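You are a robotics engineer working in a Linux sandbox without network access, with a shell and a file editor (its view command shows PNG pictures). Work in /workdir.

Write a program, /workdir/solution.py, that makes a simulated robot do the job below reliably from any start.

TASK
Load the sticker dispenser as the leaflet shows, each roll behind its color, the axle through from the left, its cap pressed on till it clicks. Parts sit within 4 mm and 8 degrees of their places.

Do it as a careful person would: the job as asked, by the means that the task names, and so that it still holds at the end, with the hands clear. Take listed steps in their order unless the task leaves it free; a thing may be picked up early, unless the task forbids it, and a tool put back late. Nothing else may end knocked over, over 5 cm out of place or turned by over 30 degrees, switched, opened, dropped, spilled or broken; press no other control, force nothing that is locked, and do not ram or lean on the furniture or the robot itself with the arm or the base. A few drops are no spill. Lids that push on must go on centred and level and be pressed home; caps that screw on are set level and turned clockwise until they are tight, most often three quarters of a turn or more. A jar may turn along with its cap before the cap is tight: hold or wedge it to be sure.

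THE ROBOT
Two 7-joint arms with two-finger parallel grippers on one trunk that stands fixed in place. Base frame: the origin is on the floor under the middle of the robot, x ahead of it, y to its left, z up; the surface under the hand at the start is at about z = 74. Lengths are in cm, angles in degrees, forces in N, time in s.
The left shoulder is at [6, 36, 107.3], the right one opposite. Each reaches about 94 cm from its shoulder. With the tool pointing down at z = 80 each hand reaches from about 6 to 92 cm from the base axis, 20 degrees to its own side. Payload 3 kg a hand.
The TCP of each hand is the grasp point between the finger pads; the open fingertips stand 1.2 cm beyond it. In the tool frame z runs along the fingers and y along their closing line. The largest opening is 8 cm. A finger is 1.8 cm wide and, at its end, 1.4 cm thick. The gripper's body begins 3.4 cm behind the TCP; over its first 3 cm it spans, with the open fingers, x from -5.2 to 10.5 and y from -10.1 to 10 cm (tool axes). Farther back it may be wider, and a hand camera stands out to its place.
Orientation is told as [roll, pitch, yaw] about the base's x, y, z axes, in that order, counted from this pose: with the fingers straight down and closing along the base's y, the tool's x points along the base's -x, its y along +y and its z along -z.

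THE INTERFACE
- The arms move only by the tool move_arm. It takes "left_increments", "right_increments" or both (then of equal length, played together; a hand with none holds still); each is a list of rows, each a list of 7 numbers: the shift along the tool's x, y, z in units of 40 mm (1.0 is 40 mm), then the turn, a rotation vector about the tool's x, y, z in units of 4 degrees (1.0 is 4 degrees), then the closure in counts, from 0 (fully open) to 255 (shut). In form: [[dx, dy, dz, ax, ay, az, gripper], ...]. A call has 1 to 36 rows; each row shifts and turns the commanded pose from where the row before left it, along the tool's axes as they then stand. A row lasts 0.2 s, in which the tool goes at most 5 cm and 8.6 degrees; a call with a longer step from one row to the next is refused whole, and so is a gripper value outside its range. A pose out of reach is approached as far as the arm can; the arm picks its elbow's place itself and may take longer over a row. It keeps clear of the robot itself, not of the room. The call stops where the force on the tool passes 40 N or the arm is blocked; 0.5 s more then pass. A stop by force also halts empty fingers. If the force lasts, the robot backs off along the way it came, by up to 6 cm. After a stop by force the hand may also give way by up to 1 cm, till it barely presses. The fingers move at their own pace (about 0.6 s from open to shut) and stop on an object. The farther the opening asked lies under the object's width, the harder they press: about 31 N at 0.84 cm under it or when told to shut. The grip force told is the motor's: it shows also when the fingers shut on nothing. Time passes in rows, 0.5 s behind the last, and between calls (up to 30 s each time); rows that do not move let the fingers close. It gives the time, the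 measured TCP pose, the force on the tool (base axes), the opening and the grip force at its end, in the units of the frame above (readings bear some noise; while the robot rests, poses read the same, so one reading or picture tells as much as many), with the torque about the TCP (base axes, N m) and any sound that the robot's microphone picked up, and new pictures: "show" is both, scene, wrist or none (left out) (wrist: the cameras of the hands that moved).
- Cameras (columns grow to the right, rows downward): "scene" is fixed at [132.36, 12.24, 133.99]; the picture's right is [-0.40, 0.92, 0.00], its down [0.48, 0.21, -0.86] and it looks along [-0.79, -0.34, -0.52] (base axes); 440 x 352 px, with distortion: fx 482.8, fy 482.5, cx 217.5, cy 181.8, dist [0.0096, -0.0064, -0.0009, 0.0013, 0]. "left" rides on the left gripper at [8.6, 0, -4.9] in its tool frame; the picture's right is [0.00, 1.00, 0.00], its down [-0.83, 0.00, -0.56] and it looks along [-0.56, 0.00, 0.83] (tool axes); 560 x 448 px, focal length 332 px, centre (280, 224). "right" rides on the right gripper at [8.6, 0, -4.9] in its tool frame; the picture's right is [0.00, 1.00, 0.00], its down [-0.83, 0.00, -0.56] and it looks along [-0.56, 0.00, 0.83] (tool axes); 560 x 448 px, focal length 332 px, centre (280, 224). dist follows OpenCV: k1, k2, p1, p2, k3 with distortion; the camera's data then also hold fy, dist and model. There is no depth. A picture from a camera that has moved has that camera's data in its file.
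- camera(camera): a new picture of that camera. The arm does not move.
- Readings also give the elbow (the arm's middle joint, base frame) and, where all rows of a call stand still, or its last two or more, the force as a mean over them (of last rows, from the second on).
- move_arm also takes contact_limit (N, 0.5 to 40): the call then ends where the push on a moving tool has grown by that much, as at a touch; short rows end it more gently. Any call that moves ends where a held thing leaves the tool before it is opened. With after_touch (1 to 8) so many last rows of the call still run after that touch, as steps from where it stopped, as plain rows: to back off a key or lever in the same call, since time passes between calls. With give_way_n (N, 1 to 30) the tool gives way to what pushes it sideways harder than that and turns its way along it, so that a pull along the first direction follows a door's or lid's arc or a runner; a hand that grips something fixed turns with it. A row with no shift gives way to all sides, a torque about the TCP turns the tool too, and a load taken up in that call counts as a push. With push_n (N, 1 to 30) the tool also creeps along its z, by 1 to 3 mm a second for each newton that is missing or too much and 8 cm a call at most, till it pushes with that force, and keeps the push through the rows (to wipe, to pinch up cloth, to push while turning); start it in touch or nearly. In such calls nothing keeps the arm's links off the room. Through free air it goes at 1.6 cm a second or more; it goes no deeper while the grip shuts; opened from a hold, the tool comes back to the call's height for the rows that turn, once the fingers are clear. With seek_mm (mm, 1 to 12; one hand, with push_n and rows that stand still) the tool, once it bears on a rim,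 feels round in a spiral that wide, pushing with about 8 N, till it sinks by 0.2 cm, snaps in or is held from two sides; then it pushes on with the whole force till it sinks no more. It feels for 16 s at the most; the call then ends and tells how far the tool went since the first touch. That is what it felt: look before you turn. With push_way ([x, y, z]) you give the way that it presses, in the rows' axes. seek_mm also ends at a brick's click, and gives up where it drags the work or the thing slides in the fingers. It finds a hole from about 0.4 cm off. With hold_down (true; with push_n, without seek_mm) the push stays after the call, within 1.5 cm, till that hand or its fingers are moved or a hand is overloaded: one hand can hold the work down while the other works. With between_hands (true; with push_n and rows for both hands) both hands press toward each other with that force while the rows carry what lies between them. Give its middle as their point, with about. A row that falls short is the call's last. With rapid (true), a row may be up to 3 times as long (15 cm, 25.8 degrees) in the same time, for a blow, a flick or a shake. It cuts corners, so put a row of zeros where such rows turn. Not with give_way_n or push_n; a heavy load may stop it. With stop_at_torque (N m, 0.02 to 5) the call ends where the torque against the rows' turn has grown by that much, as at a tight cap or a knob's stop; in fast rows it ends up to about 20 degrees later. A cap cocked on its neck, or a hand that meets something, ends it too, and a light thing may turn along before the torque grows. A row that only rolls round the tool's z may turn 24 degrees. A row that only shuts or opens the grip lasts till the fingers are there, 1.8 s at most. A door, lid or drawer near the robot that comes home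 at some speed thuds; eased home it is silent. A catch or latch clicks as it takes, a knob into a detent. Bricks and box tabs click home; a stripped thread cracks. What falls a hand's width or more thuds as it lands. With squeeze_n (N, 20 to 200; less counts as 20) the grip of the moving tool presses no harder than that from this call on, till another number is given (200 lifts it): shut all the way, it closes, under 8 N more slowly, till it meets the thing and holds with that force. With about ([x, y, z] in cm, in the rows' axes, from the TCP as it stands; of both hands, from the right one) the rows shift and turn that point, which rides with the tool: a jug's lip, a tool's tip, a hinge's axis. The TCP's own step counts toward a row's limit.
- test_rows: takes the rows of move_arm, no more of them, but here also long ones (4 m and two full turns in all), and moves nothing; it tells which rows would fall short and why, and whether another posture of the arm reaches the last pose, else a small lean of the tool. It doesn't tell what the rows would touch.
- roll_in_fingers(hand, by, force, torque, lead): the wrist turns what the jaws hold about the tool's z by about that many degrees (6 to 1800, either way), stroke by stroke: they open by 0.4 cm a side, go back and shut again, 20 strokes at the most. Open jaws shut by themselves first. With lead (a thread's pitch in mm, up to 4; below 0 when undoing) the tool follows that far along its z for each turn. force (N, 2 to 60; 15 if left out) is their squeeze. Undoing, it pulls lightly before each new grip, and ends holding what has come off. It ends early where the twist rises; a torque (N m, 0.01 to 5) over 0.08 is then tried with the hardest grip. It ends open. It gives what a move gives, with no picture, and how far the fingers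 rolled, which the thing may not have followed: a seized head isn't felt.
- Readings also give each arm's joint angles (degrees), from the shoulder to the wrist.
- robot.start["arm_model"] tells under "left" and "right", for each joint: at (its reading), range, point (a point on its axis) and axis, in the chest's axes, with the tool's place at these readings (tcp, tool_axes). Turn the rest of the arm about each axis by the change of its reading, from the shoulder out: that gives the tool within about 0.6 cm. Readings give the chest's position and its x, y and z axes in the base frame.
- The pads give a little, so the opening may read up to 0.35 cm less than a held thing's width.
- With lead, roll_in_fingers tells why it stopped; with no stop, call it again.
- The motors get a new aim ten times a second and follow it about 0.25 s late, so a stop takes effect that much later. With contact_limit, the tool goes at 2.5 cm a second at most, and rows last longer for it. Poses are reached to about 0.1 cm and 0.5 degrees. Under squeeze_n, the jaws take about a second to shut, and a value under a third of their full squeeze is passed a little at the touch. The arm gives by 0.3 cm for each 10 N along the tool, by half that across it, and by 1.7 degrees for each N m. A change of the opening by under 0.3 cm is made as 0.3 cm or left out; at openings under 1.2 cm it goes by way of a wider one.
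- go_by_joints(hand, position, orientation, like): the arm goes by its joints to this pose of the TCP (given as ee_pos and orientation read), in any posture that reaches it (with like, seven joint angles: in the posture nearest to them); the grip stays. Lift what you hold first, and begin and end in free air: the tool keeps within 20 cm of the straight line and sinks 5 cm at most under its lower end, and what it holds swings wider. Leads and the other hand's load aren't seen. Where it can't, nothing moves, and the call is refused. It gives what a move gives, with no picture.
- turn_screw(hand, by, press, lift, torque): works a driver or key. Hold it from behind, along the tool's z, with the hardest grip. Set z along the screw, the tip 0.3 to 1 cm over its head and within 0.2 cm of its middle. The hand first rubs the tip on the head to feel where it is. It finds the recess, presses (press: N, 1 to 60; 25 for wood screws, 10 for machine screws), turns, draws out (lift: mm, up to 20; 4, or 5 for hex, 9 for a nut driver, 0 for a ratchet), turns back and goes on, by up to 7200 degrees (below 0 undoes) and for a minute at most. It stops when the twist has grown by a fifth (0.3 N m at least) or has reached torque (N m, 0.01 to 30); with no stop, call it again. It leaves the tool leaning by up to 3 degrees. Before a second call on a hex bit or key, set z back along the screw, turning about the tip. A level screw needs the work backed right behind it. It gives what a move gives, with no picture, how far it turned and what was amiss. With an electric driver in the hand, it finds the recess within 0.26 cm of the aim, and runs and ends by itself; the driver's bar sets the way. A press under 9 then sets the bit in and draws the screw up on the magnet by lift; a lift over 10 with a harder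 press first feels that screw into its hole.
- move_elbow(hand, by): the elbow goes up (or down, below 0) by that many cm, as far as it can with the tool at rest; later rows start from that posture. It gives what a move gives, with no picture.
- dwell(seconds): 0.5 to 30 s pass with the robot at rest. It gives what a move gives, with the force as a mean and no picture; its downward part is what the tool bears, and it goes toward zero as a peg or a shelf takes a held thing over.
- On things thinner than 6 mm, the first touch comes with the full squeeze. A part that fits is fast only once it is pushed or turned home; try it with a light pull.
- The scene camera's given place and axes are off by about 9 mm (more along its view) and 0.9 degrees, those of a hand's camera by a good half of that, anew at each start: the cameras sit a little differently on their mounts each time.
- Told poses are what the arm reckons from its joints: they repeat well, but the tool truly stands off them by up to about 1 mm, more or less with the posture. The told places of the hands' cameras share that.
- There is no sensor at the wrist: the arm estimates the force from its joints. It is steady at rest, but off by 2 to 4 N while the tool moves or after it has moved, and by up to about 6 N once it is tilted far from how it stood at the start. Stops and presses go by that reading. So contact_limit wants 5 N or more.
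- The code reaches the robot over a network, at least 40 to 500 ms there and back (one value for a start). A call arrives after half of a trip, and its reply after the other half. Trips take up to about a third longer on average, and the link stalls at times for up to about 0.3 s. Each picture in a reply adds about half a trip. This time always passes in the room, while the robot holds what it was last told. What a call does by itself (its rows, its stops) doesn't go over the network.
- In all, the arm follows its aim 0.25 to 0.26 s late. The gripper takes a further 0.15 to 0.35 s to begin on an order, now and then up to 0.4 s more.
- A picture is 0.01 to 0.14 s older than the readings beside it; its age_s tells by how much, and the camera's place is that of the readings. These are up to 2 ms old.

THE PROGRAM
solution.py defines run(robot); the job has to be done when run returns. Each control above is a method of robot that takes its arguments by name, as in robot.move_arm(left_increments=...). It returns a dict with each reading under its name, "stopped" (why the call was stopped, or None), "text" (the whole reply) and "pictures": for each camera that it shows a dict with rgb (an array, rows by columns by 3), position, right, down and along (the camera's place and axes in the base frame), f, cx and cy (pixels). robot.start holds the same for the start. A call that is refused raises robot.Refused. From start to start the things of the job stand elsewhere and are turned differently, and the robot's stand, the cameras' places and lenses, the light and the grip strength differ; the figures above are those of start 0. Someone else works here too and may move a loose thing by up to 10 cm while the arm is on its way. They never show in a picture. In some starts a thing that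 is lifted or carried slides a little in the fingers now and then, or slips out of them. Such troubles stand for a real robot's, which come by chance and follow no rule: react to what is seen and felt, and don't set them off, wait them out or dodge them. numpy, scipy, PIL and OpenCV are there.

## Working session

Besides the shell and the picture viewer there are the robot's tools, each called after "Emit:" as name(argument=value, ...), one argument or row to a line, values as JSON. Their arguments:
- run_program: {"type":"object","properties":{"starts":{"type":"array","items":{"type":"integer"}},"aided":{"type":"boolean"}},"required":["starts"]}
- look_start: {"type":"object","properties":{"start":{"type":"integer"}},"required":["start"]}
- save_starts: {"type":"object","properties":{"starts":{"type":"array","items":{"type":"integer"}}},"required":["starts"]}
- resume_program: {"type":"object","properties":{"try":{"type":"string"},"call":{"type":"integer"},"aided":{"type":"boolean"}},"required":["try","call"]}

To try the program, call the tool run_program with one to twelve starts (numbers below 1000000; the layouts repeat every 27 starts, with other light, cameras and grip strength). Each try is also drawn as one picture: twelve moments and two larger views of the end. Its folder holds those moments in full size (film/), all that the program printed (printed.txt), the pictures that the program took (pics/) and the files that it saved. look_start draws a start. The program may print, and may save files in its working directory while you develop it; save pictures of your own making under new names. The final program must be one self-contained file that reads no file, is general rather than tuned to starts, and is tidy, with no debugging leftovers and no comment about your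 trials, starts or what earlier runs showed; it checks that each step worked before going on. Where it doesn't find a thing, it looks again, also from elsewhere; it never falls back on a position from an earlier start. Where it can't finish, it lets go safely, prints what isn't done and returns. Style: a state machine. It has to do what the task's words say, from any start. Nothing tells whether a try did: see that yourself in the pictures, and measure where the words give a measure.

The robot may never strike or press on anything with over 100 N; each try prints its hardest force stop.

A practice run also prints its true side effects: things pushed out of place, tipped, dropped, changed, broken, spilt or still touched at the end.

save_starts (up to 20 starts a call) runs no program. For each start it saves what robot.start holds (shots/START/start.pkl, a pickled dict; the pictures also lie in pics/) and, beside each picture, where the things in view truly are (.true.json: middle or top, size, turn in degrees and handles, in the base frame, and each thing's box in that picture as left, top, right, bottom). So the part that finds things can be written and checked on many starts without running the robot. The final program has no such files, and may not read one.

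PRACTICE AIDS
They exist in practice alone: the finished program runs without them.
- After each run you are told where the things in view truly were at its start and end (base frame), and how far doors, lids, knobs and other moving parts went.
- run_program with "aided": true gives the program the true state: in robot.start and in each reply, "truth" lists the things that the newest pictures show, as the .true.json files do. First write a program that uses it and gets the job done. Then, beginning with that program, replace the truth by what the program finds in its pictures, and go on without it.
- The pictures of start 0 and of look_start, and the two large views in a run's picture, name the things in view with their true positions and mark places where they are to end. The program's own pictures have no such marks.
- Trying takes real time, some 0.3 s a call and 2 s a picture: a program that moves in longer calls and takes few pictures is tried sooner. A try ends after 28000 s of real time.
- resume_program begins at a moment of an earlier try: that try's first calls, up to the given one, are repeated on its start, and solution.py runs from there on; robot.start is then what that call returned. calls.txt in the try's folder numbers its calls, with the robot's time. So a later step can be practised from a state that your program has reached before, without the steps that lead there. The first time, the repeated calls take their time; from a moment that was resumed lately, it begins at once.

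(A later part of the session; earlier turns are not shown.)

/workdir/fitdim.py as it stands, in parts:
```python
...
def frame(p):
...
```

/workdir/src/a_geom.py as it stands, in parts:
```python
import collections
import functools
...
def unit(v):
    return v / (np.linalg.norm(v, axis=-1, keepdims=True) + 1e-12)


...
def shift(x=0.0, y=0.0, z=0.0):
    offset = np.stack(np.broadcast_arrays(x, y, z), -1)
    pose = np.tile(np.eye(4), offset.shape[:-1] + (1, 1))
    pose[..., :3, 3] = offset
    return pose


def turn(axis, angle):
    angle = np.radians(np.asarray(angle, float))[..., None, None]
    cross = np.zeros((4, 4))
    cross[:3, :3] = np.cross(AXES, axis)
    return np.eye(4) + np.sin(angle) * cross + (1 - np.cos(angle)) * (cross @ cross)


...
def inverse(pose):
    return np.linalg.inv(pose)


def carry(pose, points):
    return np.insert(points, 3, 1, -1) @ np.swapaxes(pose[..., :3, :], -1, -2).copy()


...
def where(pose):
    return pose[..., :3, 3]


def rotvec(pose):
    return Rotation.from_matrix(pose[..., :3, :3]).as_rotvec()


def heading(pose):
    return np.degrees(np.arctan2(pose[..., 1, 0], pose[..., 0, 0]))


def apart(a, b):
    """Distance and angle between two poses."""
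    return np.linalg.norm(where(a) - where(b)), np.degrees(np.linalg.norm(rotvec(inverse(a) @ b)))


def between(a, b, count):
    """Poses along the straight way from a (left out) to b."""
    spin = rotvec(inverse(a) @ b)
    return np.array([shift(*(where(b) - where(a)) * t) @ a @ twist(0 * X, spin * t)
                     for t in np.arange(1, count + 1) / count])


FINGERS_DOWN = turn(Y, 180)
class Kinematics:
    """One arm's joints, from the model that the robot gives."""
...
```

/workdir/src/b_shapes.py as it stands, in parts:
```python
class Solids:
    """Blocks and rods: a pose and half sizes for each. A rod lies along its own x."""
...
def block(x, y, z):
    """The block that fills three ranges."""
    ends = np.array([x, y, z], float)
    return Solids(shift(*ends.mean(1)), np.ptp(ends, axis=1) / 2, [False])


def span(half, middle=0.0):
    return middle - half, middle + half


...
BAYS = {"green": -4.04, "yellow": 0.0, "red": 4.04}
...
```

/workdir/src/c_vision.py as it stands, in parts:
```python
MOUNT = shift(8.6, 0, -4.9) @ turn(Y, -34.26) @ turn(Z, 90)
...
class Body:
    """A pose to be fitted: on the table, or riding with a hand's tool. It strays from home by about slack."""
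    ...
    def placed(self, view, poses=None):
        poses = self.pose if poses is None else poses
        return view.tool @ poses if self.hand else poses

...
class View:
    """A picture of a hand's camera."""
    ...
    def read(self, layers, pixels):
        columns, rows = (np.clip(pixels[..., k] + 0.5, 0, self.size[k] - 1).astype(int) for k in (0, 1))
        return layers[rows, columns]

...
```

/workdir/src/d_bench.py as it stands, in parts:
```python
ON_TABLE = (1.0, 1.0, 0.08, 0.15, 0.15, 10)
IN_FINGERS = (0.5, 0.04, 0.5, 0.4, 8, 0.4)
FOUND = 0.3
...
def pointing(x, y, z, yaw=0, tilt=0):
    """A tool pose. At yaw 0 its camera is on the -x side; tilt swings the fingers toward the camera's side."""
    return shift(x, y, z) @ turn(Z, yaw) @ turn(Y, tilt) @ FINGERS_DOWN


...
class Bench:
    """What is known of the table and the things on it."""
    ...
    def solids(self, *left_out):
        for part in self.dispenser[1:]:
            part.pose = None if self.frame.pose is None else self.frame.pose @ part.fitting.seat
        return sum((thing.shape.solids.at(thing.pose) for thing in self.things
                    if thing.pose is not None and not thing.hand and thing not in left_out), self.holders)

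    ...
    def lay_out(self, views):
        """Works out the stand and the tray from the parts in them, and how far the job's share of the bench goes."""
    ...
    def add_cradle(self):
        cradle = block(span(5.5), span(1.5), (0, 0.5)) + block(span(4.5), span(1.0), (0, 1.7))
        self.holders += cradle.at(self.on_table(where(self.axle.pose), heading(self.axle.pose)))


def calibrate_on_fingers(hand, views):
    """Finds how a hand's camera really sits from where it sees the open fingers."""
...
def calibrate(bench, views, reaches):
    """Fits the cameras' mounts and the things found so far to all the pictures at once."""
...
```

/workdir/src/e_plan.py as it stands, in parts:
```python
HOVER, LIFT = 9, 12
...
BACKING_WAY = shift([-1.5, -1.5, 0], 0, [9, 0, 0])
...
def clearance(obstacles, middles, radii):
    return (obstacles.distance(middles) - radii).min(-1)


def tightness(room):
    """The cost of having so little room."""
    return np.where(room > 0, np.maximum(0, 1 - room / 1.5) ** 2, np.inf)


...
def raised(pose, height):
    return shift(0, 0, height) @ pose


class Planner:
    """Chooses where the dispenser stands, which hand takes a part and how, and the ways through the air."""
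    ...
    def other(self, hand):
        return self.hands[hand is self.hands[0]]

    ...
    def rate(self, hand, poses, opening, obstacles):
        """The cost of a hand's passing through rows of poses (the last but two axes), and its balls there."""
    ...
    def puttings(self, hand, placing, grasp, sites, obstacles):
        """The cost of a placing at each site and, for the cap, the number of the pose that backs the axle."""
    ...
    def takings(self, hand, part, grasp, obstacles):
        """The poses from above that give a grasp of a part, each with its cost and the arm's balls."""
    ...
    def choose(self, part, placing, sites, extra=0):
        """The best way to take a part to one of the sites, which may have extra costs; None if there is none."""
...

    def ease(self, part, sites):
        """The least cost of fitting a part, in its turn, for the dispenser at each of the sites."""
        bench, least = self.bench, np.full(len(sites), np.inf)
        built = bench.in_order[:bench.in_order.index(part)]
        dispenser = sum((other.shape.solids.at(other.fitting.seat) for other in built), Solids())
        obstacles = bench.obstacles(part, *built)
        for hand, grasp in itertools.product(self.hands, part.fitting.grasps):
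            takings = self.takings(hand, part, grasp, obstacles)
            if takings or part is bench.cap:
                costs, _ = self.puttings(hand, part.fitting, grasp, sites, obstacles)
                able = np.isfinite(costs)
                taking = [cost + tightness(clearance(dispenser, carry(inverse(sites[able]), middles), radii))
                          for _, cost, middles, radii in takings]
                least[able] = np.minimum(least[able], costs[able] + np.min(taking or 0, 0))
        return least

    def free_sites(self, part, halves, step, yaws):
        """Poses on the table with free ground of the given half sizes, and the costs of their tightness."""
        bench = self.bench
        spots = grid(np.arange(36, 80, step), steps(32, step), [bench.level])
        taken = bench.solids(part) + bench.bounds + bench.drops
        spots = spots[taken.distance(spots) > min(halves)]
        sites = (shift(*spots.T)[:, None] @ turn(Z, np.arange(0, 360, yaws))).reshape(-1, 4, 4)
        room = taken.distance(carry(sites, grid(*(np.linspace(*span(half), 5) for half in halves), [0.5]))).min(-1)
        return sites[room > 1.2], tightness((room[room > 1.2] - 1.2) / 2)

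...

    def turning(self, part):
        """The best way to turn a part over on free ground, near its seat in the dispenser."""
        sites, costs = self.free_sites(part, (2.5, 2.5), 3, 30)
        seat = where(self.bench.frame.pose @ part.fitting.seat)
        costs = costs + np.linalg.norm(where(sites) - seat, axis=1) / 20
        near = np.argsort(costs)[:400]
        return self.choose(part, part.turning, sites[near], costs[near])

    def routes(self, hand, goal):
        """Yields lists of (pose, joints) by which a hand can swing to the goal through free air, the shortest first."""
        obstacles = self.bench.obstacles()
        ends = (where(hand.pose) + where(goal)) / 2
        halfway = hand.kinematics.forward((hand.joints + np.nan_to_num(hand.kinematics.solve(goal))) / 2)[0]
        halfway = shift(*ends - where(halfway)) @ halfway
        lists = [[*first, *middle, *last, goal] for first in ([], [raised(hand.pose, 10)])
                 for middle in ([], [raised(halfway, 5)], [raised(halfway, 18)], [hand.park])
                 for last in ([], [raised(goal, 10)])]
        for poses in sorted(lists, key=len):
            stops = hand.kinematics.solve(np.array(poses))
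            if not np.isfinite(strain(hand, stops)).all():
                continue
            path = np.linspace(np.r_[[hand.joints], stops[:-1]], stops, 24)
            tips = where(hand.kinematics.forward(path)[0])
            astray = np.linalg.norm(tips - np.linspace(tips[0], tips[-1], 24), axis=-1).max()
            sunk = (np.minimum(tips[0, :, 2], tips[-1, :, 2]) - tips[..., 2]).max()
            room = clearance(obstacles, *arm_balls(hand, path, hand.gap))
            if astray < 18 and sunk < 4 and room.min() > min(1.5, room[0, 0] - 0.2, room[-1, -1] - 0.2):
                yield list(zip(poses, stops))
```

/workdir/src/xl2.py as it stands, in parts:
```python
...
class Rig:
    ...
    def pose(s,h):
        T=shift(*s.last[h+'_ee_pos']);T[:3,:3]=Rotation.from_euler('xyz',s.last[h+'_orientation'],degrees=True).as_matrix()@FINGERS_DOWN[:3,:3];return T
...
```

View /workdir/v/a.png

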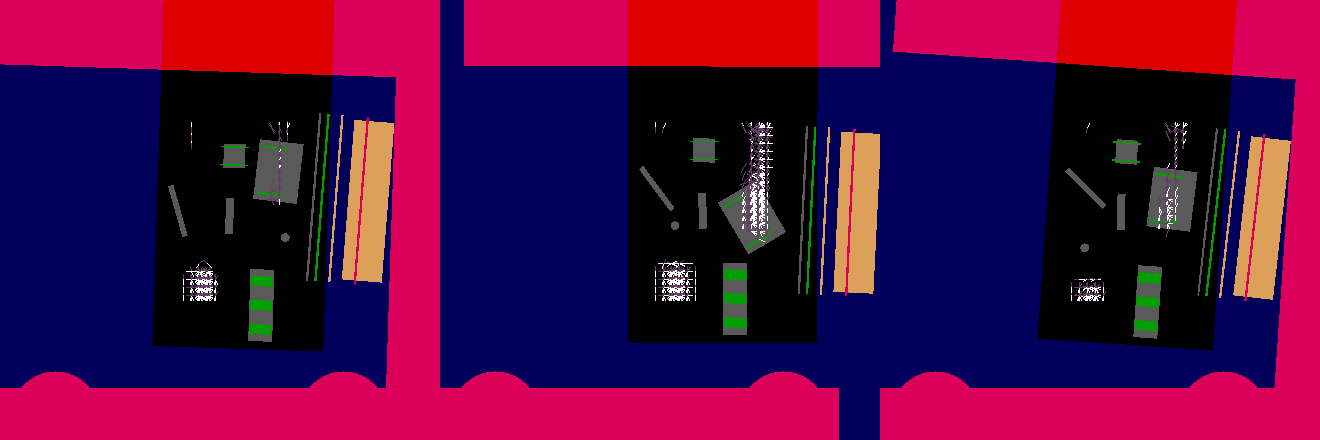

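```bash
cd /workdir; python - <<'E'
s=open('src/d_bench.py').read()
a=s.index('TRUNK =');b=s.index('\n',a)
s=s[:a]+'''TRUNK = (block((-40, 18), span(50), (0, 76)) + block((-40, 5), span(10), (0, 150))
         + Solids(shift(6, span(36), 60) @ ALONG_Z, [(55, 8, 8)] * 2, [True] * 2))'''+s[b:]
open('src/d_bench.py','w').write(s)
E
(OMP_NUM_THREADS=1 python t11.py $(seq 100 113) >v/o1 2>&1 &  OMP_NUM_THREADS=1 python t11.py $(seq 114 126) >v/o2 2>&1; wait); cat v/o1 v/o2
```

```text
100 7+4s 3.1 [ 66 -19] -7 -> [40  0] -75 r9:2.0 r4:0.0 r4:0.0 l0:0.0 l0:0.0 l0:0.0 r0:0.0 Tl[ 48 -15] r0:0.4 l0:0.3
101 9+4s 1.6 [ 55 -28] 31 -> [42 -6] 180 r0:0.3 r4:0.0 r4:0.0 l0:0.0 l0:0.0 l1:0.0 r0:0.1 Tr[ 51 -24] r1:0.7 r0:0.2
102 8+4s 0.9 [ 58 -20] 75 -> [ 58 -18] 165 r0:0.1 r0:0.0 r0:0.0 l0:0.0 l0:0.0 l1:0.0 r0:0.1 Tl[ 42 -24] NONE r0:0.3
103 6+4s 2.3 [ 60 -24] 93 -> [38 -6] -75 r3:1.0 r4:0.0 r4:0.0 l0:0.0 l0:0.0 l0:0.1 r0:0.1 NOTURN l0:0.2
104 8+4s 1.1 [ 62 -20] -153 -> [ 58 -20] -15 r3:0.1 r4:0.0 r0:0.0 l0:0.0 l1:0.0 l0:0.0 l0:0.1 Tr[ 75 -18] r1:0.3 l0:0.3
105 8+5s 1.8 [ 56 -27] 87 -> [ 52 -24] 165 r0:0.2 r4:0.0 r4:0.0 l0:0.3 l1:0.0 l1:0.0 r0:0.1 Tr[ 39 -12] l0:0.0 r0:0.2
106 8+5s 0.9 [ 63 -20] -162 -> [44  2] 180 r3:0.1 r0:0.0 r0:0.0 l0:0.0 r0:0.0 l0:0.0 r0:0.0 Tr[57  0] r1:0.4 l0:0.4
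107 3+4s 1.8 [81  5] -16 -> [60  4] 90 l5:1.1 l4:0.0 l4:0.0 r0:0.0 r0:0.0 r0:0.0 l0:0.1 Tl[60 18] l0:0.0 r0:0.2
108 8+4s 2.6 [ 56 -26] 179 -> [44 -6] -90 r3:0.3 r4:0.0 r4:0.0 l0:0.0 l0:0.0 l0:0.0 r0:0.1 Tr[ 54 -21] r2:0.5 r4:1.6
109 9+4s 1.1 [ 61 -15] -8 -> [ 60 -18] -15 r0:0.0 r0:0.0 r0:0.1 l0:0.0 r1:0.0 l0:0.0 l0:0.1 Tr[ 75 -15] NONE l0:0.3
110 7+5s 1.2 [ 60 -23] -7 -> [36  0] 180 r0:0.3 r4:0.0 r4:0.0 l0:0.0 l0:0.0 l0:0.0 r0:0.0 Tr[51  0] r1:0.4 r3:0.3
111 8+4s 1.2 [ 63 -25] -168 -> [42 -2] 180 r3:0.1 r4:0.0 r4:0.0 l0:0.0 l0:0.0 l1:0.0 r0:0.1 NOTURN r0:0.3
112 7+4s 2.2 [ 55 -35] -20 -> [ 46 -12] -90 r3:0.1 r4:0.0 r4:0.0 l0:0.0 l0:0.0 l0:0.0 r0:0.0 Tr[ 54 -30] r1:0.1 r4:1.6
113 7+3s -0.5 [ 62 -21] -113 -> [ 62 -21] -113 stay r4:0.0 r5:0.8 r1:1.0 r1:0.0 r1:0.3 r0:0.1 Tl[ 48 -27] NONE l0:0.3
114 9+5s 1.6 [ 63 -24] 26 -> [40 -4] 180 r0:0.3 r4:0.0 r4:0.0 l0:0.0 l0:0.0 l1:0.0 r0:0.1 Tl[54 -3] r1:0.7 l0:0.3
115 6+3s 1.1 [ 54 -23] 175 -> [ 54 -22] 165 r0:0.1 r4:0.0 r4:0.0 l1:0.1 l0:0.0 l0:0.0 r0:0.0 Tl[42 -9] l0:0.0 r0:0.3
116 8+4s -1.9 [ 56 -16] -92 -> [ 56 -16] -92 stay r4:0.0 r4:0.0 l0:0.0 l0:0.0 l0:0.0 r0:0.0 Tr[ 69 -18] NONE l0:0.2
117 7+4s 2.9 [ 75 -26] -92 -> [52 -2] 180 r3:0.1 r0:0.0 r0:0.0 l0:0.0 l1:0.0 l0:0.0 r0:0.0 Tr[36 -3] r1:0.5 r5:1.8
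118 7+5s 1.4 [ 65 -10] 101 -> [ 60 -14] -15 r0:0.0 l0:0.0 r0:0.0 l0:0.0 r0:0.0 l0:0.0 l0:0.4 Tl[ 75 -12] NONE r0:0.3
119 6+4s 3.1 [ 70 -18] 4 -> [ 68 -18] -30 r0:0.1 r1:0.8 r3:1.4 l0:0.0 r1:0.0 r0:0.0 r2:0.6 Tl[57 -3] r1:0.1 r0:0.2
120 7+4s 3.0 [ 78 -20] -13 -> [42 -2] -75 r9:1.0 r5:0.8 r4:0.0 l0:0.0 r1:0.0 l0:0.0 r0:0.1 Tr[ 60 -15] r0:0.4 r3:0.5
121 9+5s 0.9 [ 58 -15] -2 -> [36  4] 180 r0:0.1 r0:0.0 r4:0.0 l1:0.0 l1:0.1 l1:0.2 r0:0.0 Tl[51  6] r1:0.2 r0:0.3
122 8+4s 1.0 [ 60 -22] 15 -> [ 56 -18] 165 r0:0.1 r0:0.0 r4:0.0 l0:0.0 l0:0.0 l0:0.0 r0:0.1 Tl[48 -3] l0:0.0 l0:0.3
123 7+5s 1.2 [ 58 -23] -110 -> [ 54 -22] 165 r3:0.1 r4:0.0 r4:0.0 l0:0.1 l1:0.0 l0:0.0 r0:0.4 Tr[ 36 -27] l1:0.0 r0:0.3
124 10+5s 1.0 [ 63 -17] -65 -> [ 58 -20] -15 r0:0.0 r0:0.0 r0:0.0 l0:0.0 l0:0.0 l1:0.0 l0:0.1 Tr[ 75 -18] r1:0.3 l3:0.4
125 4+4s 2.7 [78 -5] 43 -> [46 -4] 120 r0:0.0 l4:0.0 l4:0.0 r0:0.0 r0:0.0 r0:0.0 l2:0.5 Tl[57  0] l2:0.9 l3:0.2
126 6+4s 3.5 [ 69 -12] -143 -> [ 66 -14] -15 r3:0.1 l1:0.8 l7:1.4 l0:0.0 r1:0.0 r0:0.0 l2:0.5 Tl[54  0] r1:0.0 r3:0.4
```

```bash
cd /workdir; python - <<'E'
s=open('src/e_plan.py').read()
a=s.index('    def ease(');b=s.index('    def free_sites(')
s=s[:a]+'''    def ease(self, part, sites):
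        """The least cost of fitting a part, in its turn, for the dispenser at each of the sites."""
        bench, never = self.bench, np.full(len(sites), np.inf)
        built = bench.in_order[:bench.in_order.index(part)]
        dispenser = sum((other.shape.solids.at(other.fitting.seat) for other in built), Solids())
        obstacles = bench.obstacles(part, *built)

        def taking(hand, grasp):
            return np.min([never] + [cost + tightness(clearance(dispenser, carry(inverse(sites), middles), radii))
                                     for _, cost, middles, radii in self.takings(hand, part, grasp, obstacles)], 0)

        turns = itertools.product(self.hands, part.turning.grasps if part.turning else ())
        turned, least = np.min([never] + [taking(hand, grasp) for hand, grasp in turns], 0), never
        for hand, grasp in itertools.product(self.hands, part.fitting.grasps):
            costs = np.minimum(turned, taking(hand, grasp))
            able = np.isfinite(costs)
            costs[able] += self.puttings(hand, part.fitting, grasp, sites[able], obstacles)[0]
            least = np.minimum(least, costs)
        return least

'''+s[b:]
a=s.index('    def turning(');b=s.index('    def routes(')
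s=s[:a]+'''    def turning(self, part):
        """The best way to turn a part over on free ground, from where it can then be taken and fitted."""
        bench = self.bench
        sites, costs = self.free_sites(part, (2.5, 3.5), 3, 30)
        costs += np.linalg.norm(where(sites) - where(part.pose), axis=1) / 30
        near = np.argsort(costs)[:600]
        sites, costs, then = sites[near], costs[near], np.full(len(near), np.inf)
        for hand, grasp in itertools.product(self.hands, part.fitting.grasps):
            putting, _ = self.puttings(hand, part.fitting, grasp, bench.frame.pose[None],
                                       bench.obstacles(part, *bench.dispenser))
            if np.isfinite(putting[0]):
                picks = shift(0, 0, [0, LIFT]) @ (sites @ part.rests[1] @ grasp.pose)[:, None]
                then = np.minimum(then, putting + self.rate(hand, picks, grasp.opening + 1.5, bench.obstacles(part))[0])
        return self.choose(part, part.turning, sites, costs + then)

'''+s[b:]
open('src/e_plan.py','w').write(s)
E
(OMP_NUM_THREADS=1 python t11.py $(seq 100 113) >v/o1 2>&1 &  OMP_NUM_THREADS=1 python t11.py $(seq 114 126) >v/o2 2>&1; wait); cat v/o1 v/o2 | awk '{print $1,$2,$3,$(NF-5),$(NF-4),$(NF-3),$(NF-2),$(NF-1),$NF}'
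```

```text
100 7+5s 3.9 r0:0.0 Tl[ 51 -18] r0:1.2 l0:0.3
101 10+6s 2.2 r0:0.1 Tr[ 54 -27] l2:1.3 r0:0.2
102 8+5s 1.6 l1:0.0 r0:0.1 Tl[51 3] l1:0.7 r0:0.3
103 6+5s 3.9 l0:0.1 r0:0.1 Tr[51 -9] r0:1.7 l0:0.2
104 8+5s 1.7 l0:0.0 l0:0.1 Tl[45 -6] r1:1.0 l0:0.3
105 9+5s 2.3 l1:0.0 r0:0.1 Tr[36 -9] l0:0.5 r0:0.2
106 9+5s 1.7 l0:0.0 r0:0.0 Tr[63 0] r1:1.1 l0:0.4
107 3+5s 2.6 l0:0.1 Tr[ 69 -12] l0:0.7 r0:0.2
108 9+5s 3.3 l0:0.0 r0:0.1 Tl[57 -3] r2:1.2 r4:1.6
109 9+5s 1.9 l0:0.0 l0:0.1 Tl[48 0] r1:1.0 l0:0.3
110 7+5s 1.8 l0:0.0 r0:0.0 Tr[51 0] r1:1.0 r3:0.3
111 7+5s 2.8 l1:0.0 r0:0.1 Tr[51 -3] r1:1.1 r0:0.3
112 7+5s 2.9 l0:0.0 r0:0.0 Tr[57 -9] r0:0.9 r4:1.6
113 7+4s 0.2 r1:0.3 r0:0.1 Tl[48 -6] r1:0.9 l0:0.3
114 9+6s 2.1 l1:0.0 r0:0.1 Tl[54 -3] r1:1.3 l0:0.3
115 8+5s 1.8 l0:0.0 r0:0.0 Tl[39 -6] l0:0.7 r0:0.3
116 8+4s -1.2 l0:0.0 r0:0.0 Tl[36 -3] r1:1.5 l0:0.2
117 8+5s 3.8 l0:0.0 r0:0.6 Tl[42 -9] l0:1.0 r2:1.8
118 8+6s 2.1 l0:0.0 l0:0.4 Tl[39 0] r1:0.9 r0:0.3
119 7+5s 4.0 r0:0.0 r2:0.6 Tl[63 6] r0:1.0 r0:0.2
120 6+5s 3.8 r0:0.1 Tr[ 60 -18] r0:1.2 r3:0.5
121 10+6s 1.5 l1:0.2 r0:0.0 Tl[51 6] r1:0.8 r0:0.3
122 9+6s 1.6 l0:0.0 r0:0.1 Tl[45 -3] l0:0.6 l0:0.3
123 9+5s 1.9 l0:0.0 r0:0.4 Tr[54 0] l0:0.7 r0:0.3
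124 10+5s 1.5 l1:0.0 l0:0.1 Tl[51 3] r1:0.8 l3:0.4
125 4+5s 3.6 r0:0.0 l2:0.5 Tr[72 -9] l2:1.7 l3:0.2
126 6+5s 3.9 r0:0.0 l2:0.5 Tl[51 3] r0:0.5 r3:0.4
```

```bash
cd /workdir; df -h . | tail -1; sed -i 's/^import collections$/import collections\nimport enum/' src/a_geom.py
cat > src/f_hand.py <<'E'


TOUCH = 12


class Setback(Exception):
    """A step that did not work out."""


class Hand:
    """One arm with its gripper and camera. pose is where the tool is read to be, aim where it was last sent."""

    def __init__(self, robot, side, park):
        self.robot, self.side, self.park = robot, side, park
        self.kinematics = Kinematics(robot.start, side)
        self.mount = Body(None, MOUNT, [0.5] * 6, self)
        self.table_colour = self.load = None
        self.note(robot.start)
        self.aim, self.opening = self.pose, 8

    def note(self, reply):
        self.pose = shift(*reply[self.side + "_ee_pos"]) @ FINGERS_DOWN
        self.pose[:3, :3] = Rotation.from_euler("xyz", reply[self.side + "_orientation"], True).apply(self.pose[:3, :3].T).T
        self.joints = np.array(reply[self.side + "_joint angles"])
        self.force = np.array(reply[self.side + "_wrist_force"])
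        self.gap = reply[self.side + "_finger_gap"]

    def look(self):
        return View(self, self.robot.camera(camera=self.side)["pictures"][self.side], self.gap)

    def rows(self, goal, count):
        poses = np.r_[[self.aim], between(self.aim, goal, count)]
        return [[*(where(step) / 4).tolist(), *(np.degrees(rotvec(step)) / 4).tolist(), round(255 * (1 - self.opening / 8))]
                for step in inverse(poses[:-1]) @ poses[1:]]

    def slide(self, goal, stride=2.5, **limits):
        """Moves the tool straight to the goal. Tells whether nothing stopped it."""
        distance, angle = apart(self.aim, goal)
        count = int(np.clip(np.ceil(max(distance / stride, angle / 5)), 1, 36))
        return not move(self.robot, {self: goal}, count, **limits)["stopped"]

    def feel(self, goal):
        """Moves the tool slowly toward the goal till it touches something. Returns how far it is short."""
        for _ in range(3):
            force = self.force
            if self.slide(goal, 0.5, contact_limit=TOUCH) or np.linalg.norm(self.force - force) > TOUCH / 2:
                break
        return apart(self.pose, goal)[0]

    def settle(self, goal):
        """Takes up what the arm lags behind its aim."""
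        for _ in range(4):
            distance, angle = apart(self.pose, goal)
            if distance + angle / 8 < 0.08:
                break
            self.aim = self.pose
            self.slide(goal)

    def grip(self, opening):
        self.opening = opening
        self.slide(self.aim)

    def swing(self, goal, joints):
        """Goes to the goal by the joints."""
        angles = Rotation.from_matrix((goal @ FINGERS_DOWN)[:3, :3]).as_euler("xyz", True)
        reply = self.robot.go_by_joints(hand=self.side, position=where(goal).tolist(), orientation=angles.tolist(),
                                        like=joints.tolist())
        self.note(self.robot.dwell(seconds=0.5))
        self.aim = self.pose if reply["stopped"] else goal
        if reply["stopped"]:
            raise Setback(f"the {self.side} arm was stopped on its way ({reply['stopped']})")


def move(robot, goals, count, **limits):
    """Moves one or both hands straight to their goals, in so many rows."""
    reply = robot.move_arm(**{hand.side + "_increments": hand.rows(goal, count) for hand, goal in goals.items()}, **limits)
    for hand, goal in goals.items():
        hand.note(reply)
        hand.aim = hand.pose if reply["stopped"] else goal
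    return reply
E
cat > src/g_job.py <<'E'


# For each hand: where its camera stands, the point of the table that it looks at, and its yaw.
OUTLOOKS = {"right": [((44, -20, 117), (47, -19), 0), ((60, -17, 116), (76, -17), 0), ((58, -22, 114), (60, 2), 80)],
            "left": [((44, 6, 117), (48, 2), -10), ((58, 12, 116), (75, 6), -20), ((52, 4, 115), (58, -26), -75)]}
NUDGES = [(0, 0)] + [(reach * np.cos(angle), reach * np.sin(angle)) for reach, first in ((0.14, 0), (0.28, 0.5))
                     for angle in (np.array([0, 2, 1, 3]) + first) * np.pi / 2]

State = enum.Enum("State", "SURVEY PLAN APPROACH GRASP CARRY INSERT PRESS RELEASE VERIFY RECOVER END")


def outlook(eye, target, yaw):
    """The tool pose that sets the camera at the eye, looking at the target."""
    x, y, z = turn(Z, -yaw)[:3, :3] @ np.subtract(target, eye)
    camera = shift(*eye) @ turn(Z, yaw) @ turn(X, np.degrees(np.arctan2(y, -z)))
    camera = camera @ turn(Y, -np.degrees(np.arctan2(x, np.hypot(y, z)))) @ FINGERS_DOWN @ turn(Z, 90)
    return camera @ inverse(MOUNT)


class Job:
    """The state machine. Each state's method does one step, checks it, and returns the next state."""

    def __init__(self, robot):
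        self.robot, self.bench = robot, Bench()
        self.hands = [Hand(robot, "right", pointing(42, -28, 130)), Hand(robot, "left", pointing(42, 30, 130))]
        self.planner = Planner(self.bench, self.hands)
        self.choice, self.arranged, self.setbacks = None, False, 0

    def run(self):
        state = State.SURVEY
        while state is not State.END:
            try:
                state = getattr(self, state.name.lower())()
            except (Setback, self.robot.Refused) as setback:
                print(f"Setback in {state.name}: {setback}")
                self.setbacks += 1
                state = State.RECOVER if self.setbacks < 3 else State.END
        missing = [part.name for part in self.bench.parts if not part.seated]
        print("Not in place: " + ", ".join(missing) if missing else "The dispenser is loaded.")

    # Moving about and looking.

    def travel(self, hand, goal):
        if max(np.divide(apart(hand.aim, goal), (3, 15))) < 1:
            return hand.slide(goal)
        for route in self.planner.routes(hand, goal):
            try:
                hand.swing(*route[0])
            except self.robot.Refused:
                continue
            for stop in route[1:]:
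                hand.swing(*stop)
            return True
        raise Setback(f"no free way for the {hand.side} arm")

    def park(self, hand):
        if apart(hand.aim, hand.park)[0] > 1:
            self.travel(hand, hand.park)

    def look_round(self):
        views = []
        for hand in self.hands:
            self.park(self.planner.other(hand))
            hand.grip(8)
            for eye, target, yaw in OUTLOOKS[hand.side]:
                self.travel(hand, outlook(eye, (*target, self.bench.level), yaw))
                views.append(hand.look())
        return views

    def check_grip(self):
        part, hand, grasp = self.choice.part, self.choice.hand, self.choice.grasp
        if abs(hand.gap - grasp.width) > 0.5:
            raise Setback(f"the {part.name} is not in the fingers")

    def tool_poses(self):
        """The way of the tool for the part as it lies in the fingers."""
        part, placing = self.choice.part, self.choice.placing
        site = self.bench.frame.pose if part in self.bench.parts and placing is part.fitting else self.choice.site
        return site @ placing.seat @ placing.way @ inverse(part.pose)

    # The states.

    def survey(self):
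        bench = self.bench
        for hand in self.hands:
            hand.slide(raised(hand.aim, max(1, 108 - where(hand.aim)[2])))
        views = self.look_round()
        for hand in self.hands:
            calibrate_on_fingers(hand, [view for view in views if view.hand is hand])
        bench.frame.slack[2] = 0.5
        for thing in bench.things:
            if thing is bench.axle:
                bench.lay_out(views)
            bench.search(thing, views, thing.rests[:1])
            if thing.pose is None:
                raise Setback(f"the {thing.name} is not to be seen")
            if thing is bench.frame:
                calibrate(bench, views, (10, 8, 6, 4, 3, 2, 2))
            if thing is bench.axle:
                bench.add_cradle()
        calibrate(bench, views, (3, 2, 2, 1.5))
        return State.PLAN

    def plan(self):
        bench, planner = self.bench, self.planner
        part = next((part for part in bench.parts if not part.seated), None)
        if part is None:
            for hand in self.hands:
                self.park(hand)
            return State.END
        site = bench.frame.pose if self.arranged else planner.site()
        if site is None:
            raise Setback("no place for the dispenser")
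        if apart(site, bench.frame.pose)[0] > 0:
            part = bench.frame
        else:
            self.arranged = True
        self.choice = planner.choose(part, part.fitting, site[None]) or (part.turning and planner.turning(part))
        if not self.choice:
            raise Setback(f"no way to take the {part.name}")
        return State.APPROACH

    def approach(self):
        part, hand = self.choice.part, self.choice.hand
        self.park(self.planner.other(hand))
        self.travel(hand, raised(self.choice.pick, HOVER))
        hand.grip(8)
        before = part.pose
        if self.bench.track(part, hand.look()) < FOUND:
            raise Setback(f"the {part.name} is not where it was")
        self.choice = self.choice._replace(pick=part.pose @ inverse(before) @ self.choice.pick)
        return State.GRASP

    def grasp(self):
        part, hand, grasp, pick = self.choice.part, self.choice.hand, self.choice.grasp, self.choice.pick
        hand.opening = grasp.opening
        hand.slide(raised(pick, 4.5))
        if hand.feel(pick) > 0.4:
            raise Setback(f"the fingers met something on the way to the {part.name}")
        hand.settle(pick)
        hand.grip(0)
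        self.check_grip()
        hand.load, part.hand, part.pose = part, hand, inverse(grasp.pose)
        part.slack = Body(None, None, IN_FINGERS).slack
        hand.slide(raised(pick, 3), 1)
        hand.slide(raised(pick, LIFT))
        self.check_grip()
        return State.CARRY

    def carry(self):
        part, hand = self.choice.part, self.choice.hand
        self.travel(hand, self.tool_poses()[0])
        self.check_grip()
        view = hand.look()
        self.bench.track(part, view)
        if part is not self.bench.frame and self.choice.placing is part.fitting:
            if self.bench.track(self.bench.frame, view) < FOUND:
                raise Setback("the dispenser is not where it was")
        return State.PRESS if self.choice.placing is self.bench.cap.fitting else State.INSERT

    def lead_in(self, short=0.0):
        """Leads the part along its way, to so much short of the end, feeling about where it catches."""
        part, hand = self.choice.part, self.choice.hand
        poses = self.tool_poses()
        for pose in poses[1:-1]:
            if hand.feel(pose) > 0.4:
                raise Setback(f"the {part.name} met something on its way in")
        if len(poses) > 2:
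            self.bench.track(part, hand.look())
        *_, start, end = self.tool_poses()
        along = unit(where(end) - where(start))
        across = np.array([np.cross(along, end[:3, 1]), end[:3, 1]])
        end = shift(*-short * along) @ end
        for nudge in NUDGES:
            aside = shift(*(np.array(nudge) @ across))
            hand.settle(aside @ start)
            missing = hand.feel(aside @ end)
            self.check_grip()
            if missing < 0.3:
                return
            start = shift(*-min(missing + 0.8, apart(start, end)[0]) * along) @ end
            hand.slide(aside @ start, 0.5)
        raise Setback(f"the {part.name} does not go in")

    def insert(self):
        self.lead_in()
        return State.RELEASE

    def press(self):
        hand, frame = self.choice.hand, self.bench.frame.pose
        helper, onward = self.planner.other(hand), frame[:3, 0]
        above, behind, against = frame @ BACKING_WAY @ self.choice.backing
        helper.grip(0)
        self.travel(helper, above)
        if helper.feel(behind) > 0.4 or helper.feel(against) > 0.5:
            raise Setback("the other hand does not get behind the axle")
        self.lead_in(0.2)
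        for _ in range(10):
            reply = move(self.robot, {hand: shift(*-0.12 * onward) @ hand.aim, helper: shift(*0.12 * onward) @ helper.aim}, 1)
            if reply.get("heard") or reply["stopped"]:
                break
        move(self.robot, {hand: shift(*0.2 * onward) @ hand.aim, helper: behind}, 3)
        helper.slide(above)
        if not reply.get("heard"):
            raise Setback("the cap does not click")
        return State.RELEASE

    def release(self):
        part, placing, hand = self.choice.part, self.choice.placing, self.choice.hand
        hand.grip(placing.play)
        hand.load, part.hand, part.pose = None, None, hand.pose @ part.pose
        part.slack = Body(None, None, ON_TABLE).slack
        hand.slide(raised(hand.aim, 3), 1)
        hand.slide(raised(hand.aim, HOVER - 3))
        return State.VERIFY

    def verify(self):
        part, placing, hand, bench = self.choice.part, self.choice.placing, self.choice.hand, self.bench
        hand.grip(8)
        view = hand.look()
        if part is bench.frame:
            part.pose, self.arranged = self.choice.site, True
        elif placing is part.turning:
            part.pose = self.choice.site @ part.rests[1]
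        else:
            bench.track(bench.frame, view)
            part.pose = bench.frame.pose @ placing.seat
        mark = bench.track(part, view)
        part.seated = part is not bench.frame and placing is part.fitting
        return State.PLAN

    def recover(self):
        return State.END


def run(robot):
    Job(robot).run()
E
cat > src/z_dev.py <<'E'


import pickle,time,traceback,builtins
np.set_printoptions(suppress=True,precision=2,linewidth=220)
LOG=open('log.txt','w');REC=[];LAST={}
def log(*a): builtins.print(*a,file=LOG,flush=True)
def print(*a): builtins.print(*a);log('##',*a)
class Spy:
    def __init__(s,r): s.r=r;s.start=r.start;s.Refused=r.Refused;s.n=0
    def __getattr__(s,k):
        def call(**a):
            try: r=getattr(s.r,k)(**a)
            except s.Refused as e: log('  REFUSED',k,str(e)[:200]);raise
            s.n+=1
            if k=='camera': LAST.update(truth=r.get('truth',[]),pic=r['pictures'][a['camera']],n=s.n)
            elif k!='dwell':
                for h in ('left','right'):
                    if h+'_increments' in a or a.get('hand')==h:
                        log(f'  {s.n}',k[:2],h[0],r['time_s'],r[h+'_ee_pos'],'F',r[h+'_wrist_force'],'g',r[h+'_finger_gap'],'J',[round(v) for v in r[h+'_joint angles']] if k[0]=='g' else '',(r['stopped'] or '')[:100],r.get('heard') or '')
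            return r
        return call
def _wrap(cls,name):
    f=getattr(cls,name)
    def g(self,*a,**k):
        t=time.process_time()
        try: return f(self,*a,**k)
        finally:
            c=self.choice
            if name=='plan' and c: log('PLANNED',c.part.name,c.hand.side,'turn' if c.placing is c.part.turning else '',[g is c.grasp for g in c.placing.grasps].index(True),where(c.pick),'->',where(c.site),round(float(heading(c.site))),'%.0fs'%(time.process_time()-t))
    setattr(cls,name,lambda self,*a,**k:(log(name.upper()),g(self,*a,**k))[1])
for st in State:
    if st is not State.END: _wrap(Job,st.name.lower())
WORD={'frame':'frame','left plate':'plate','right plate':'plate','axle':'dispenser axle','cap':'cap','guide bar':'bar','leaflet':'leaflet',**{c+' roll':c for c in BAYS}}
def _err(thing,view):
    if thing.pose is None: return 'none'
    P=thing.placed(view)@shift(0,0,3*(thing.name=='frame'));T=[t for t in LAST['truth'] if WORD[thing.name] in t['name']]
    if not T: return 'at %s %.1f'%(where(P),heading(P))
    t=min(T,key=lambda t:np.linalg.norm(t['centre']-where(P)))
    return 'err %s yaw %.1f tilt %.1f/%s'%(P[:3,:3].T@(where(P)-t['centre']),(heading(P)-t['yaw']+45)%90-45,np.degrees(np.arcsin(P[2,0])),t.get('tilt'))
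def _state(b): return dict(level=b.level,solids=[vars(s) for s in (b.holders,b.bounds,b.drops)],things=[(t.pose,t.hand and t.hand.side,getattr(t,'seated',0),t.slack.copy()) for t in b.things])
_track=Bench.track
def track(b,thing,view,*a,**k):
    st=_state(b);p0=thing.pose;m=_track(b,thing,view,*a,**k)
    log('TRACK',len(REC),thing.name,'held' if thing.hand else '','%.2f'%m,'moved %.2f %.1f'%apart(p0,thing.pose),_err(thing,view))
    REC.append(dict(st,name=thing.name,pic=LAST['pic'],truth=LAST['truth'],gap=view.gap,side=view.hand.side,mount=view.hand.mount.pose,colour=view.hand.table_colour,result=thing.pose,mark=m))
    return m
Bench.track=track
_search=Bench.search
def search(b,thing,views,*a,**k):
    m=_search(b,thing,views,*a,**k);log('SEARCH',thing.name,len(views),'%.2f'%m,_err(thing,views[-1]));return m
Bench.search=search
_run=run
def run(robot):
    try: _run(Spy(robot))
    except Exception: print(traceback.format_exc()[-600:])
    pickle.dump(REC,open('rec.pkl','wb'))
E
cat > mk.sh <<'E'
cd /workdir; cat src/a_geom.py src/b_shapes.py src/c_vision.py src/d_bench.py src/e_plan.py src/f_hand.py src/g_job.py $([ "$1" = final ] || echo src/z_dev.py) > solution.py; python -c "import ast;ast.parse(open('solution.py').read())"
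E
sh mk.sh
```

```text
/dev/vda        252G  2.2G   79G   3% /
```

Emit:
run_program(
  starts=[101,113],
  aided=true,
)

```text
start 101: the program ran to its end; ended at 154 s after 100 calls; force stops 0; side effects: sticker frame is still touched; picture: runs/016_start101/film.png
truly, at the start (base frame, cm): dispenser frame middle [55.5, -28.2, 77.0], turned 31.0 degrees; green sticker roll middle [29.2, -24.0, 77.7], turned -35.0 degrees; yellow sticker roll middle [41.2, -24.1, 77.7], turned -35.0 degrees; red sticker roll middle [35.2, -24.0, 77.7], turned -34.0 degrees; spacer plate middle [74.5, -16.2, 78.3], turned 180.0 degrees; spacer plate middle [70.0, -16.2, 78.3], turned 180.0 degrees; dispenser axle middle [57.2, -15.5, 76.3], turned -90.0 degrees; guide bar middle [62.7, -4.4, 74.7], turned 37.0 degrees; axle cap middle [53.4, -8.9, 75.0], turned -57.0 degrees; leaflet middle [56.9, -50.1, 87.3], turned 177.0 degrees
truly, at the end (base frame, cm): dispenser frame middle [41.8, -5.9, 77.8], turned -180.0 degrees; green sticker roll middle [29.2, -24.0, 77.7], turned -35.0 degrees; yellow sticker roll middle [41.2, -24.1, 77.7], turned -35.0 degrees; red sticker roll middle [35.2, -24.0, 77.7], turned -34.0 degrees; spacer plate middle [74.5, -16.2, 78.3], turned 180.0 degrees; spacer plate middle [70.0, -16.2, 78.3], turned 180.0 degrees; dispenser axle middle [57.2, -15.5, 76.3], turned -90.0 degrees; guide bar middle [62.7, -4.4, 74.7], turned 37.0 degrees; axle cap middle [53.4, -8.9, 75.0], turned -57.0 degrees; leaflet middle [56.9, -50.1, 87.3], turned 177.0 degrees
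Setback in INSERT: the frame does not go in
Not in place: left plate, right plate, green roll, yellow roll, red roll, axle, cap, guide bar

start 113: the program ran to its end; ended at 99 s after 59 calls; force stops 0; side effects: none; picture: runs/016_start113/film.png
truly, at the start (base frame, cm): dispenser frame middle [62.1, -21.3, 77.0], turned -113.0 degrees; green sticker roll middle [38.9, -15.6, 77.7], turned -38.0 degrees; yellow sticker roll middle [50.9, -16.4, 77.7], turned -38.0 degrees; red sticker roll middle [44.9, -16.0, 77.7], turned -37.0 degrees; spacer plate middle [84.5, -10.4, 78.3], turned 177.0 degrees; spacer plate middle [80.1, -10.1, 78.3], turned 177.0 degrees; dispenser axle middle [67.3, -8.7, 76.3], turned -93.0 degrees; guide bar middle [60.3, 1.3, 74.7], turned -128.0 degrees; axle cap middle [53.2, -7.7, 75.0], turned 167.0 degrees; leaflet middle [68.5, -45.2, 87.3], turned 176.0 degrees
truly, at the end (base frame, cm): dispenser frame middle [62.1, -21.3, 77.0], turned -113.0 degrees; green sticker roll middle [38.9, -15.6, 77.7], turned -38.0 degrees; yellow sticker roll middle [50.9, -16.4, 77.7], turned -38.0 degrees; red sticker roll middle [44.9, -16.0, 77.7], turned -37.0 degrees; spacer plate middle [84.6, -10.0, 78.3], turned 177.0 degrees; spacer plate middle [64.2, -20.0, 78.9], turned 67.0 degrees; dispenser axle middle [67.3, -8.7, 76.3], turned -93.0 degrees; guide bar middle [60.3, 1.3, 74.7], turned -128.0 degrees; axle cap middle [53.2, -7.7, 75.0], turned 167.0 degrees; apricot lip balm middle [110.4, -10.2, 80.6], turned 177.0 degrees; apricot lip balm middle [110.0, -16.2, 80.6], turned 177.0 degrees; cherry lip balm middle [110.7, -4.2, 80.6], turned 177.0 degrees; blueberry lip balm middle [109.6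, -22.2, 80.6], turned 177.0 degrees; cherry lip balm middle [111.1, 1.8, 80.6], turned 177.0 degrees; blueberry lip balm middle [109.3, -28.2, 80.6], turned 177.0 degrees; rack post middle [119.3, -15.5, 76.5], turned 177.0 degrees
Setback in GRASP: the right plate is not in the fingers
Not in place: right plate, green roll, yellow roll, red roll, axle, cap, guide bar
```

```bash
cd /workdir; cut -c1-170 runs/016_start101/log.txt | sed -n '22,62p'; echo; cut -c1-170 runs/016_start113/log.txt | sed -n '30,100p'
```

```text
SEARCH cap 6 0.47 err [-0.2  -0.08  0.  ] yaw 1.5 tilt 90.0/0
SEARCH guide bar 6 0.65 err [-0.04  0.   -0.1 ] yaw -0.4 tilt 0.0/0
PLAN
PLANNED frame right  0 [ 54.81 -26.99  76.37] -> [42.   -6.   73.83] 180 8s
APPROACH
  27 go l 56.2 [41.93, 30.03, 130.01] F [1.1, -0.2, 0.6] g 8.0 J [10, -32, 0, 116, 0, 96, 10]  
  29 go r 60.0 [54.85, -27.0, 85.39] F [0.8, -0.9, -0.3] g 8.0 J [11, 14, 0, 138, 0, 28, -20]  
  31 mo r 62.2 [54.83, -26.99, 85.38] F [0.7, -1.0, -0.3] g 8.0 J   
TRACK 0 frame  0.54 moved 0.20 0.0 err [ 0.06  0.01 -0.04] yaw -0.5 tilt 0.1/0
GRASP
  33 mo r 64.2 [54.83, -27.0, 81.14] F [0.8, -0.4, 1.4] g 6.4 J   
  34 mo r 66.8 [54.86, -26.97, 76.59] F [2.2, -1.0, 1.1] g 6.4 J   
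  35 mo r 68.7 [54.83, -26.99, 76.58] F [1.3, -2.8, 1.3] g 4.8 J   
  36 mo r 70.0 [54.83, -26.98, 79.49] F [0.1, -0.7, -13.0] g 4.78 J   
  37 mo r 71.8 [54.8, -27.01, 88.54] F [0.4, 0.6, -12.7] g 4.78 J   
CARRY
  38 go r 75.7 [41.99, -7.43, 87.43] F [1.1, -0.1, -12.4] g 4.78 J [33, 6, 5, 145, -1, 29, -141]  
TRACK 1 frame held 0.21 moved 0.00 0.0 err [-0.   -0.06  0.43] yaw -0.2 tilt 0.0/0
INSERT
  41 mo r 78.7 [41.99, -7.38, 87.41] F [1.7, 0.3, -12.6] g 4.78 J   
  42 mo r 79.8 [42.0, -7.37, 87.48] F [1.7, 0.1, -12.7] g 4.78 J   
  43 mo r 80.8 [41.98, -7.4, 87.39] F [1.7, 0.2, -13.0] g 4.78 J   
  44 mo r 81.7 [41.99, -7.45, 87.49] F [1.2, -0.4, -13.1] g 4.78 J   
  45 mo r 87.1 [42.02, -7.43, 77.09] F [1.1, -1.3, -13.3] g 4.78 J  stopped in row 22 (right hand): the force on the tool changed by as much as was asked; the commanded 
  46 mo r 88.4 [42.02, -7.43, 77.08] F [0.9, -1.2, -10.9] g 4.78 J  stopped in row 2 (right hand): the force on the tool changed by as much as was asked; the commanded  
  47 mo r 89.8 [42.07, -7.37, 77.11] F [1.0, -2.1, -13.0] g 4.78 J  stopped in row 2 (right hand): the force on the tool changed by as much as was asked; the commanded  
  48 mo r 91.0 [41.93, -7.43, 77.85] F [1.5, -1.5, -13.6] g 4.78 J   
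  49 mo r 92.0 [41.94, -7.36, 77.87] F [1.6, -1.4, -13.6] g 4.78 J   
  50 mo r 93.0 [41.84, -7.41, 78.03] F [1.1, -2.3, -14.1] g 4.78 J   
  51 mo r 93.9 [41.81, -7.36, 77.89] F [0.7, -1.2, -13.4] g 4.78 J   
  52 mo r 94.9 [41.9, -7.38, 77.88] F [0.8, -1.2, -13.1] g 4.78 J   
  53 mo r 96.4 [41.9, -7.48, 77.09] F [0.8, -1.4, -12.0] g 4.78 J  stopped in row 3 (right hand): the force on the tool changed by as much as was asked; the commanded  
  54 mo r 97.7 [41.88, -7.41, 77.11] F [0.1, -1.7, -11.3] g 4.78 J  stopped in row 2 (right hand): the force on the tool changed by as much as was asked; the commanded  
  55 mo r 99.0 [41.9, -7.44, 77.1] F [0.9, -1.3, -11.3] g 4.78 J  stopped in row 2 (right hand): the force on the tool changed by as much as was asked; the commanded  
  56 mo r 100.2 [41.8, -7.41, 77.9] F [1.2, -0.9, -12.8] g 4.78 J   
  57 mo r 101.2 [42.22, -7.42, 77.88] F [0.6, -1.0, -13.3] g 4.78 J   
  58 mo r 102.2 [42.11, -7.36, 77.87] F [1.2, -1.0, -12.9] g 4.78 J   
  59 mo r 103.2 [42.09, -7.37, 77.98] F [1.6, -0.5, -13.5] g 4.78 J   
  60 mo r 104.2 [42.19, -7.39, 77.84] F [1.4, -0.3, -13.5] g 4.78 J   
  61 mo r 105.8 [42.2, -7.43, 77.07] F [0.8, 0.2, -12.8] g 4.78 J  stopped in row 3 (right hand): the force on the tool changed by as much as was asked; the commanded  
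  62 mo r 107.1 [42.16, -7.42, 77.07] F [1.3, -1.0, -13.3] g 4.78 J  stopped in row 2 (right hand): the force on the tool changed by as much as was asked; the commanded  

TRACK 0 left plate  0.44 moved 0.14 0.5 err [-0.09  0.01 -0.03] yaw -0.5 tilt 0.0/0
GRASP
  33 mo r 60.0 [79.96, -10.1, 85.28] F [-1.1, -1.5, -0.5] g 8.0 J   
  34 mo r 62.5 [80.04, -10.07, 80.77] F [-1.5, -0.9, 1.2] g 8.0 J   
  35 mo r 64.4 [80.04, -10.07, 80.77] F [-1.6, -0.6, 0.5] g 6.99 J   
  36 mo r 65.7 [80.0, -10.11, 83.69] F [-0.9, 0.1, -1.4] g 6.99 J   
  37 mo r 67.2 [80.04, -10.09, 92.75] F [-0.1, -0.9, -0.8] g 6.99 J   
CARRY
  38 go r 70.6 [64.24, -20.1, 90.24] F [0.2, -0.5, 1.2] g 6.99 J [16, 23, 0, 113, -5, 47, -47]  
TRACK 1 left plate held 0.25 moved 0.00 0.0 err [ 0.09 -0.09 -0.07] yaw -0.0 tilt -0.3/0
TRACK 2 frame  0.47 moved 0.13 0.2 err [-0.08 -0.02 -0.1 ] yaw -0.3 tilt -0.1/0
INSERT
  41 mo r 75.8 [64.16, -19.92, 83.61] F [-1.8, -0.5, 0.2] g 6.99 J   
TRACK 3 left plate held 0.28 moved 0.00 0.0 err [ 0.08 -0.09 -0.06] yaw -0.1 tilt -0.4/0
  43 mo r 77.0 [64.2, -19.95, 83.57] F [-1.6, -0.5, -0.4] g 6.99 J   
  44 mo r 78.7 [64.21, -19.95, 81.38] F [-1.5, -2.0, 3.5] g 6.99 J   
RELEASE
  45 mo r 79.9 [64.21, -19.94, 81.27] F [-0.2, -2.5, 1.1] g 7.9 J   
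  46 mo r 81.3 [64.13, -19.89, 84.32] F [-0.3, -0.6, -0.4] g 7.9 J   
  47 mo r 82.6 [64.21, -19.91, 90.27] F [-1.3, -0.8, -0.5] g 7.9 J   
VERIFY
  48 mo r 83.5 [64.2, -19.92, 90.29] F [-1.3, -0.6, -0.3] g 7.9 J   
TRACK 4 frame  0.48 moved 0.05 0.2 err [-0.06 -0.01 -0.14] yaw -0.3 tilt 0.1/0
TRACK 5 left plate  0.43 moved 0.11 0.4 err [-0.06 -0.05 -0.04] yaw -0.7 tilt 0.1/0
PLAN
PLANNED right plate right  5 [ 84.61 -10.41  80.72] -> [ 62.11 -21.24  73.86] -113 0s
APPROACH
  50 go r 86.9 [84.61, -10.41, 89.64] F [0.4, -1.7, -0.4] g 7.9 J [19, 63, -1, 48, -4, 60, 24]  
  52 mo r 89.0 [84.64, -10.41, 89.71] F [0.2, -1.4, -0.1] g 7.9 J   
TRACK 6 right plate  0.44 moved 0.14 0.2 err [ 0.02  0.09 -0.02] yaw -0.5 tilt 0.0/0
GRASP
  54 mo r 90.6 [84.54, -10.33, 85.26] F [1.0, -0.9, 0.6] g 7.9 J   
  55 mo r 93.1 [84.49, -10.36, 80.85] F [0.1, -1.6, 0.2] g 7.9 J   
  56 mo r 93.9 [84.53, -10.32, 80.77] F [-1.1, -0.6, -0.1] g 7.9 J   
  57 mo r 95.7 [84.52, -10.32, 80.75] F [-1.2, -0.6, -0.4] g 6.99 J   
  58 mo r 97.0 [84.5, -10.25, 83.77] F [0.1, -2.2, -0.7] g 6.99 J   
  59 mo r 98.9 [84.5, -10.27, 92.68] F [-1.2, -1.5, -0.1] g 0.0 J  stopped in row 4 (right hand): the held thing left the tool; the commanded pose is now the measured  
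## Setback in GRASP: the right plate is not in the fingers
RECOVER
## Not in place: right plate, green roll, yellow roll, red roll, axle, cap, guide bar
```

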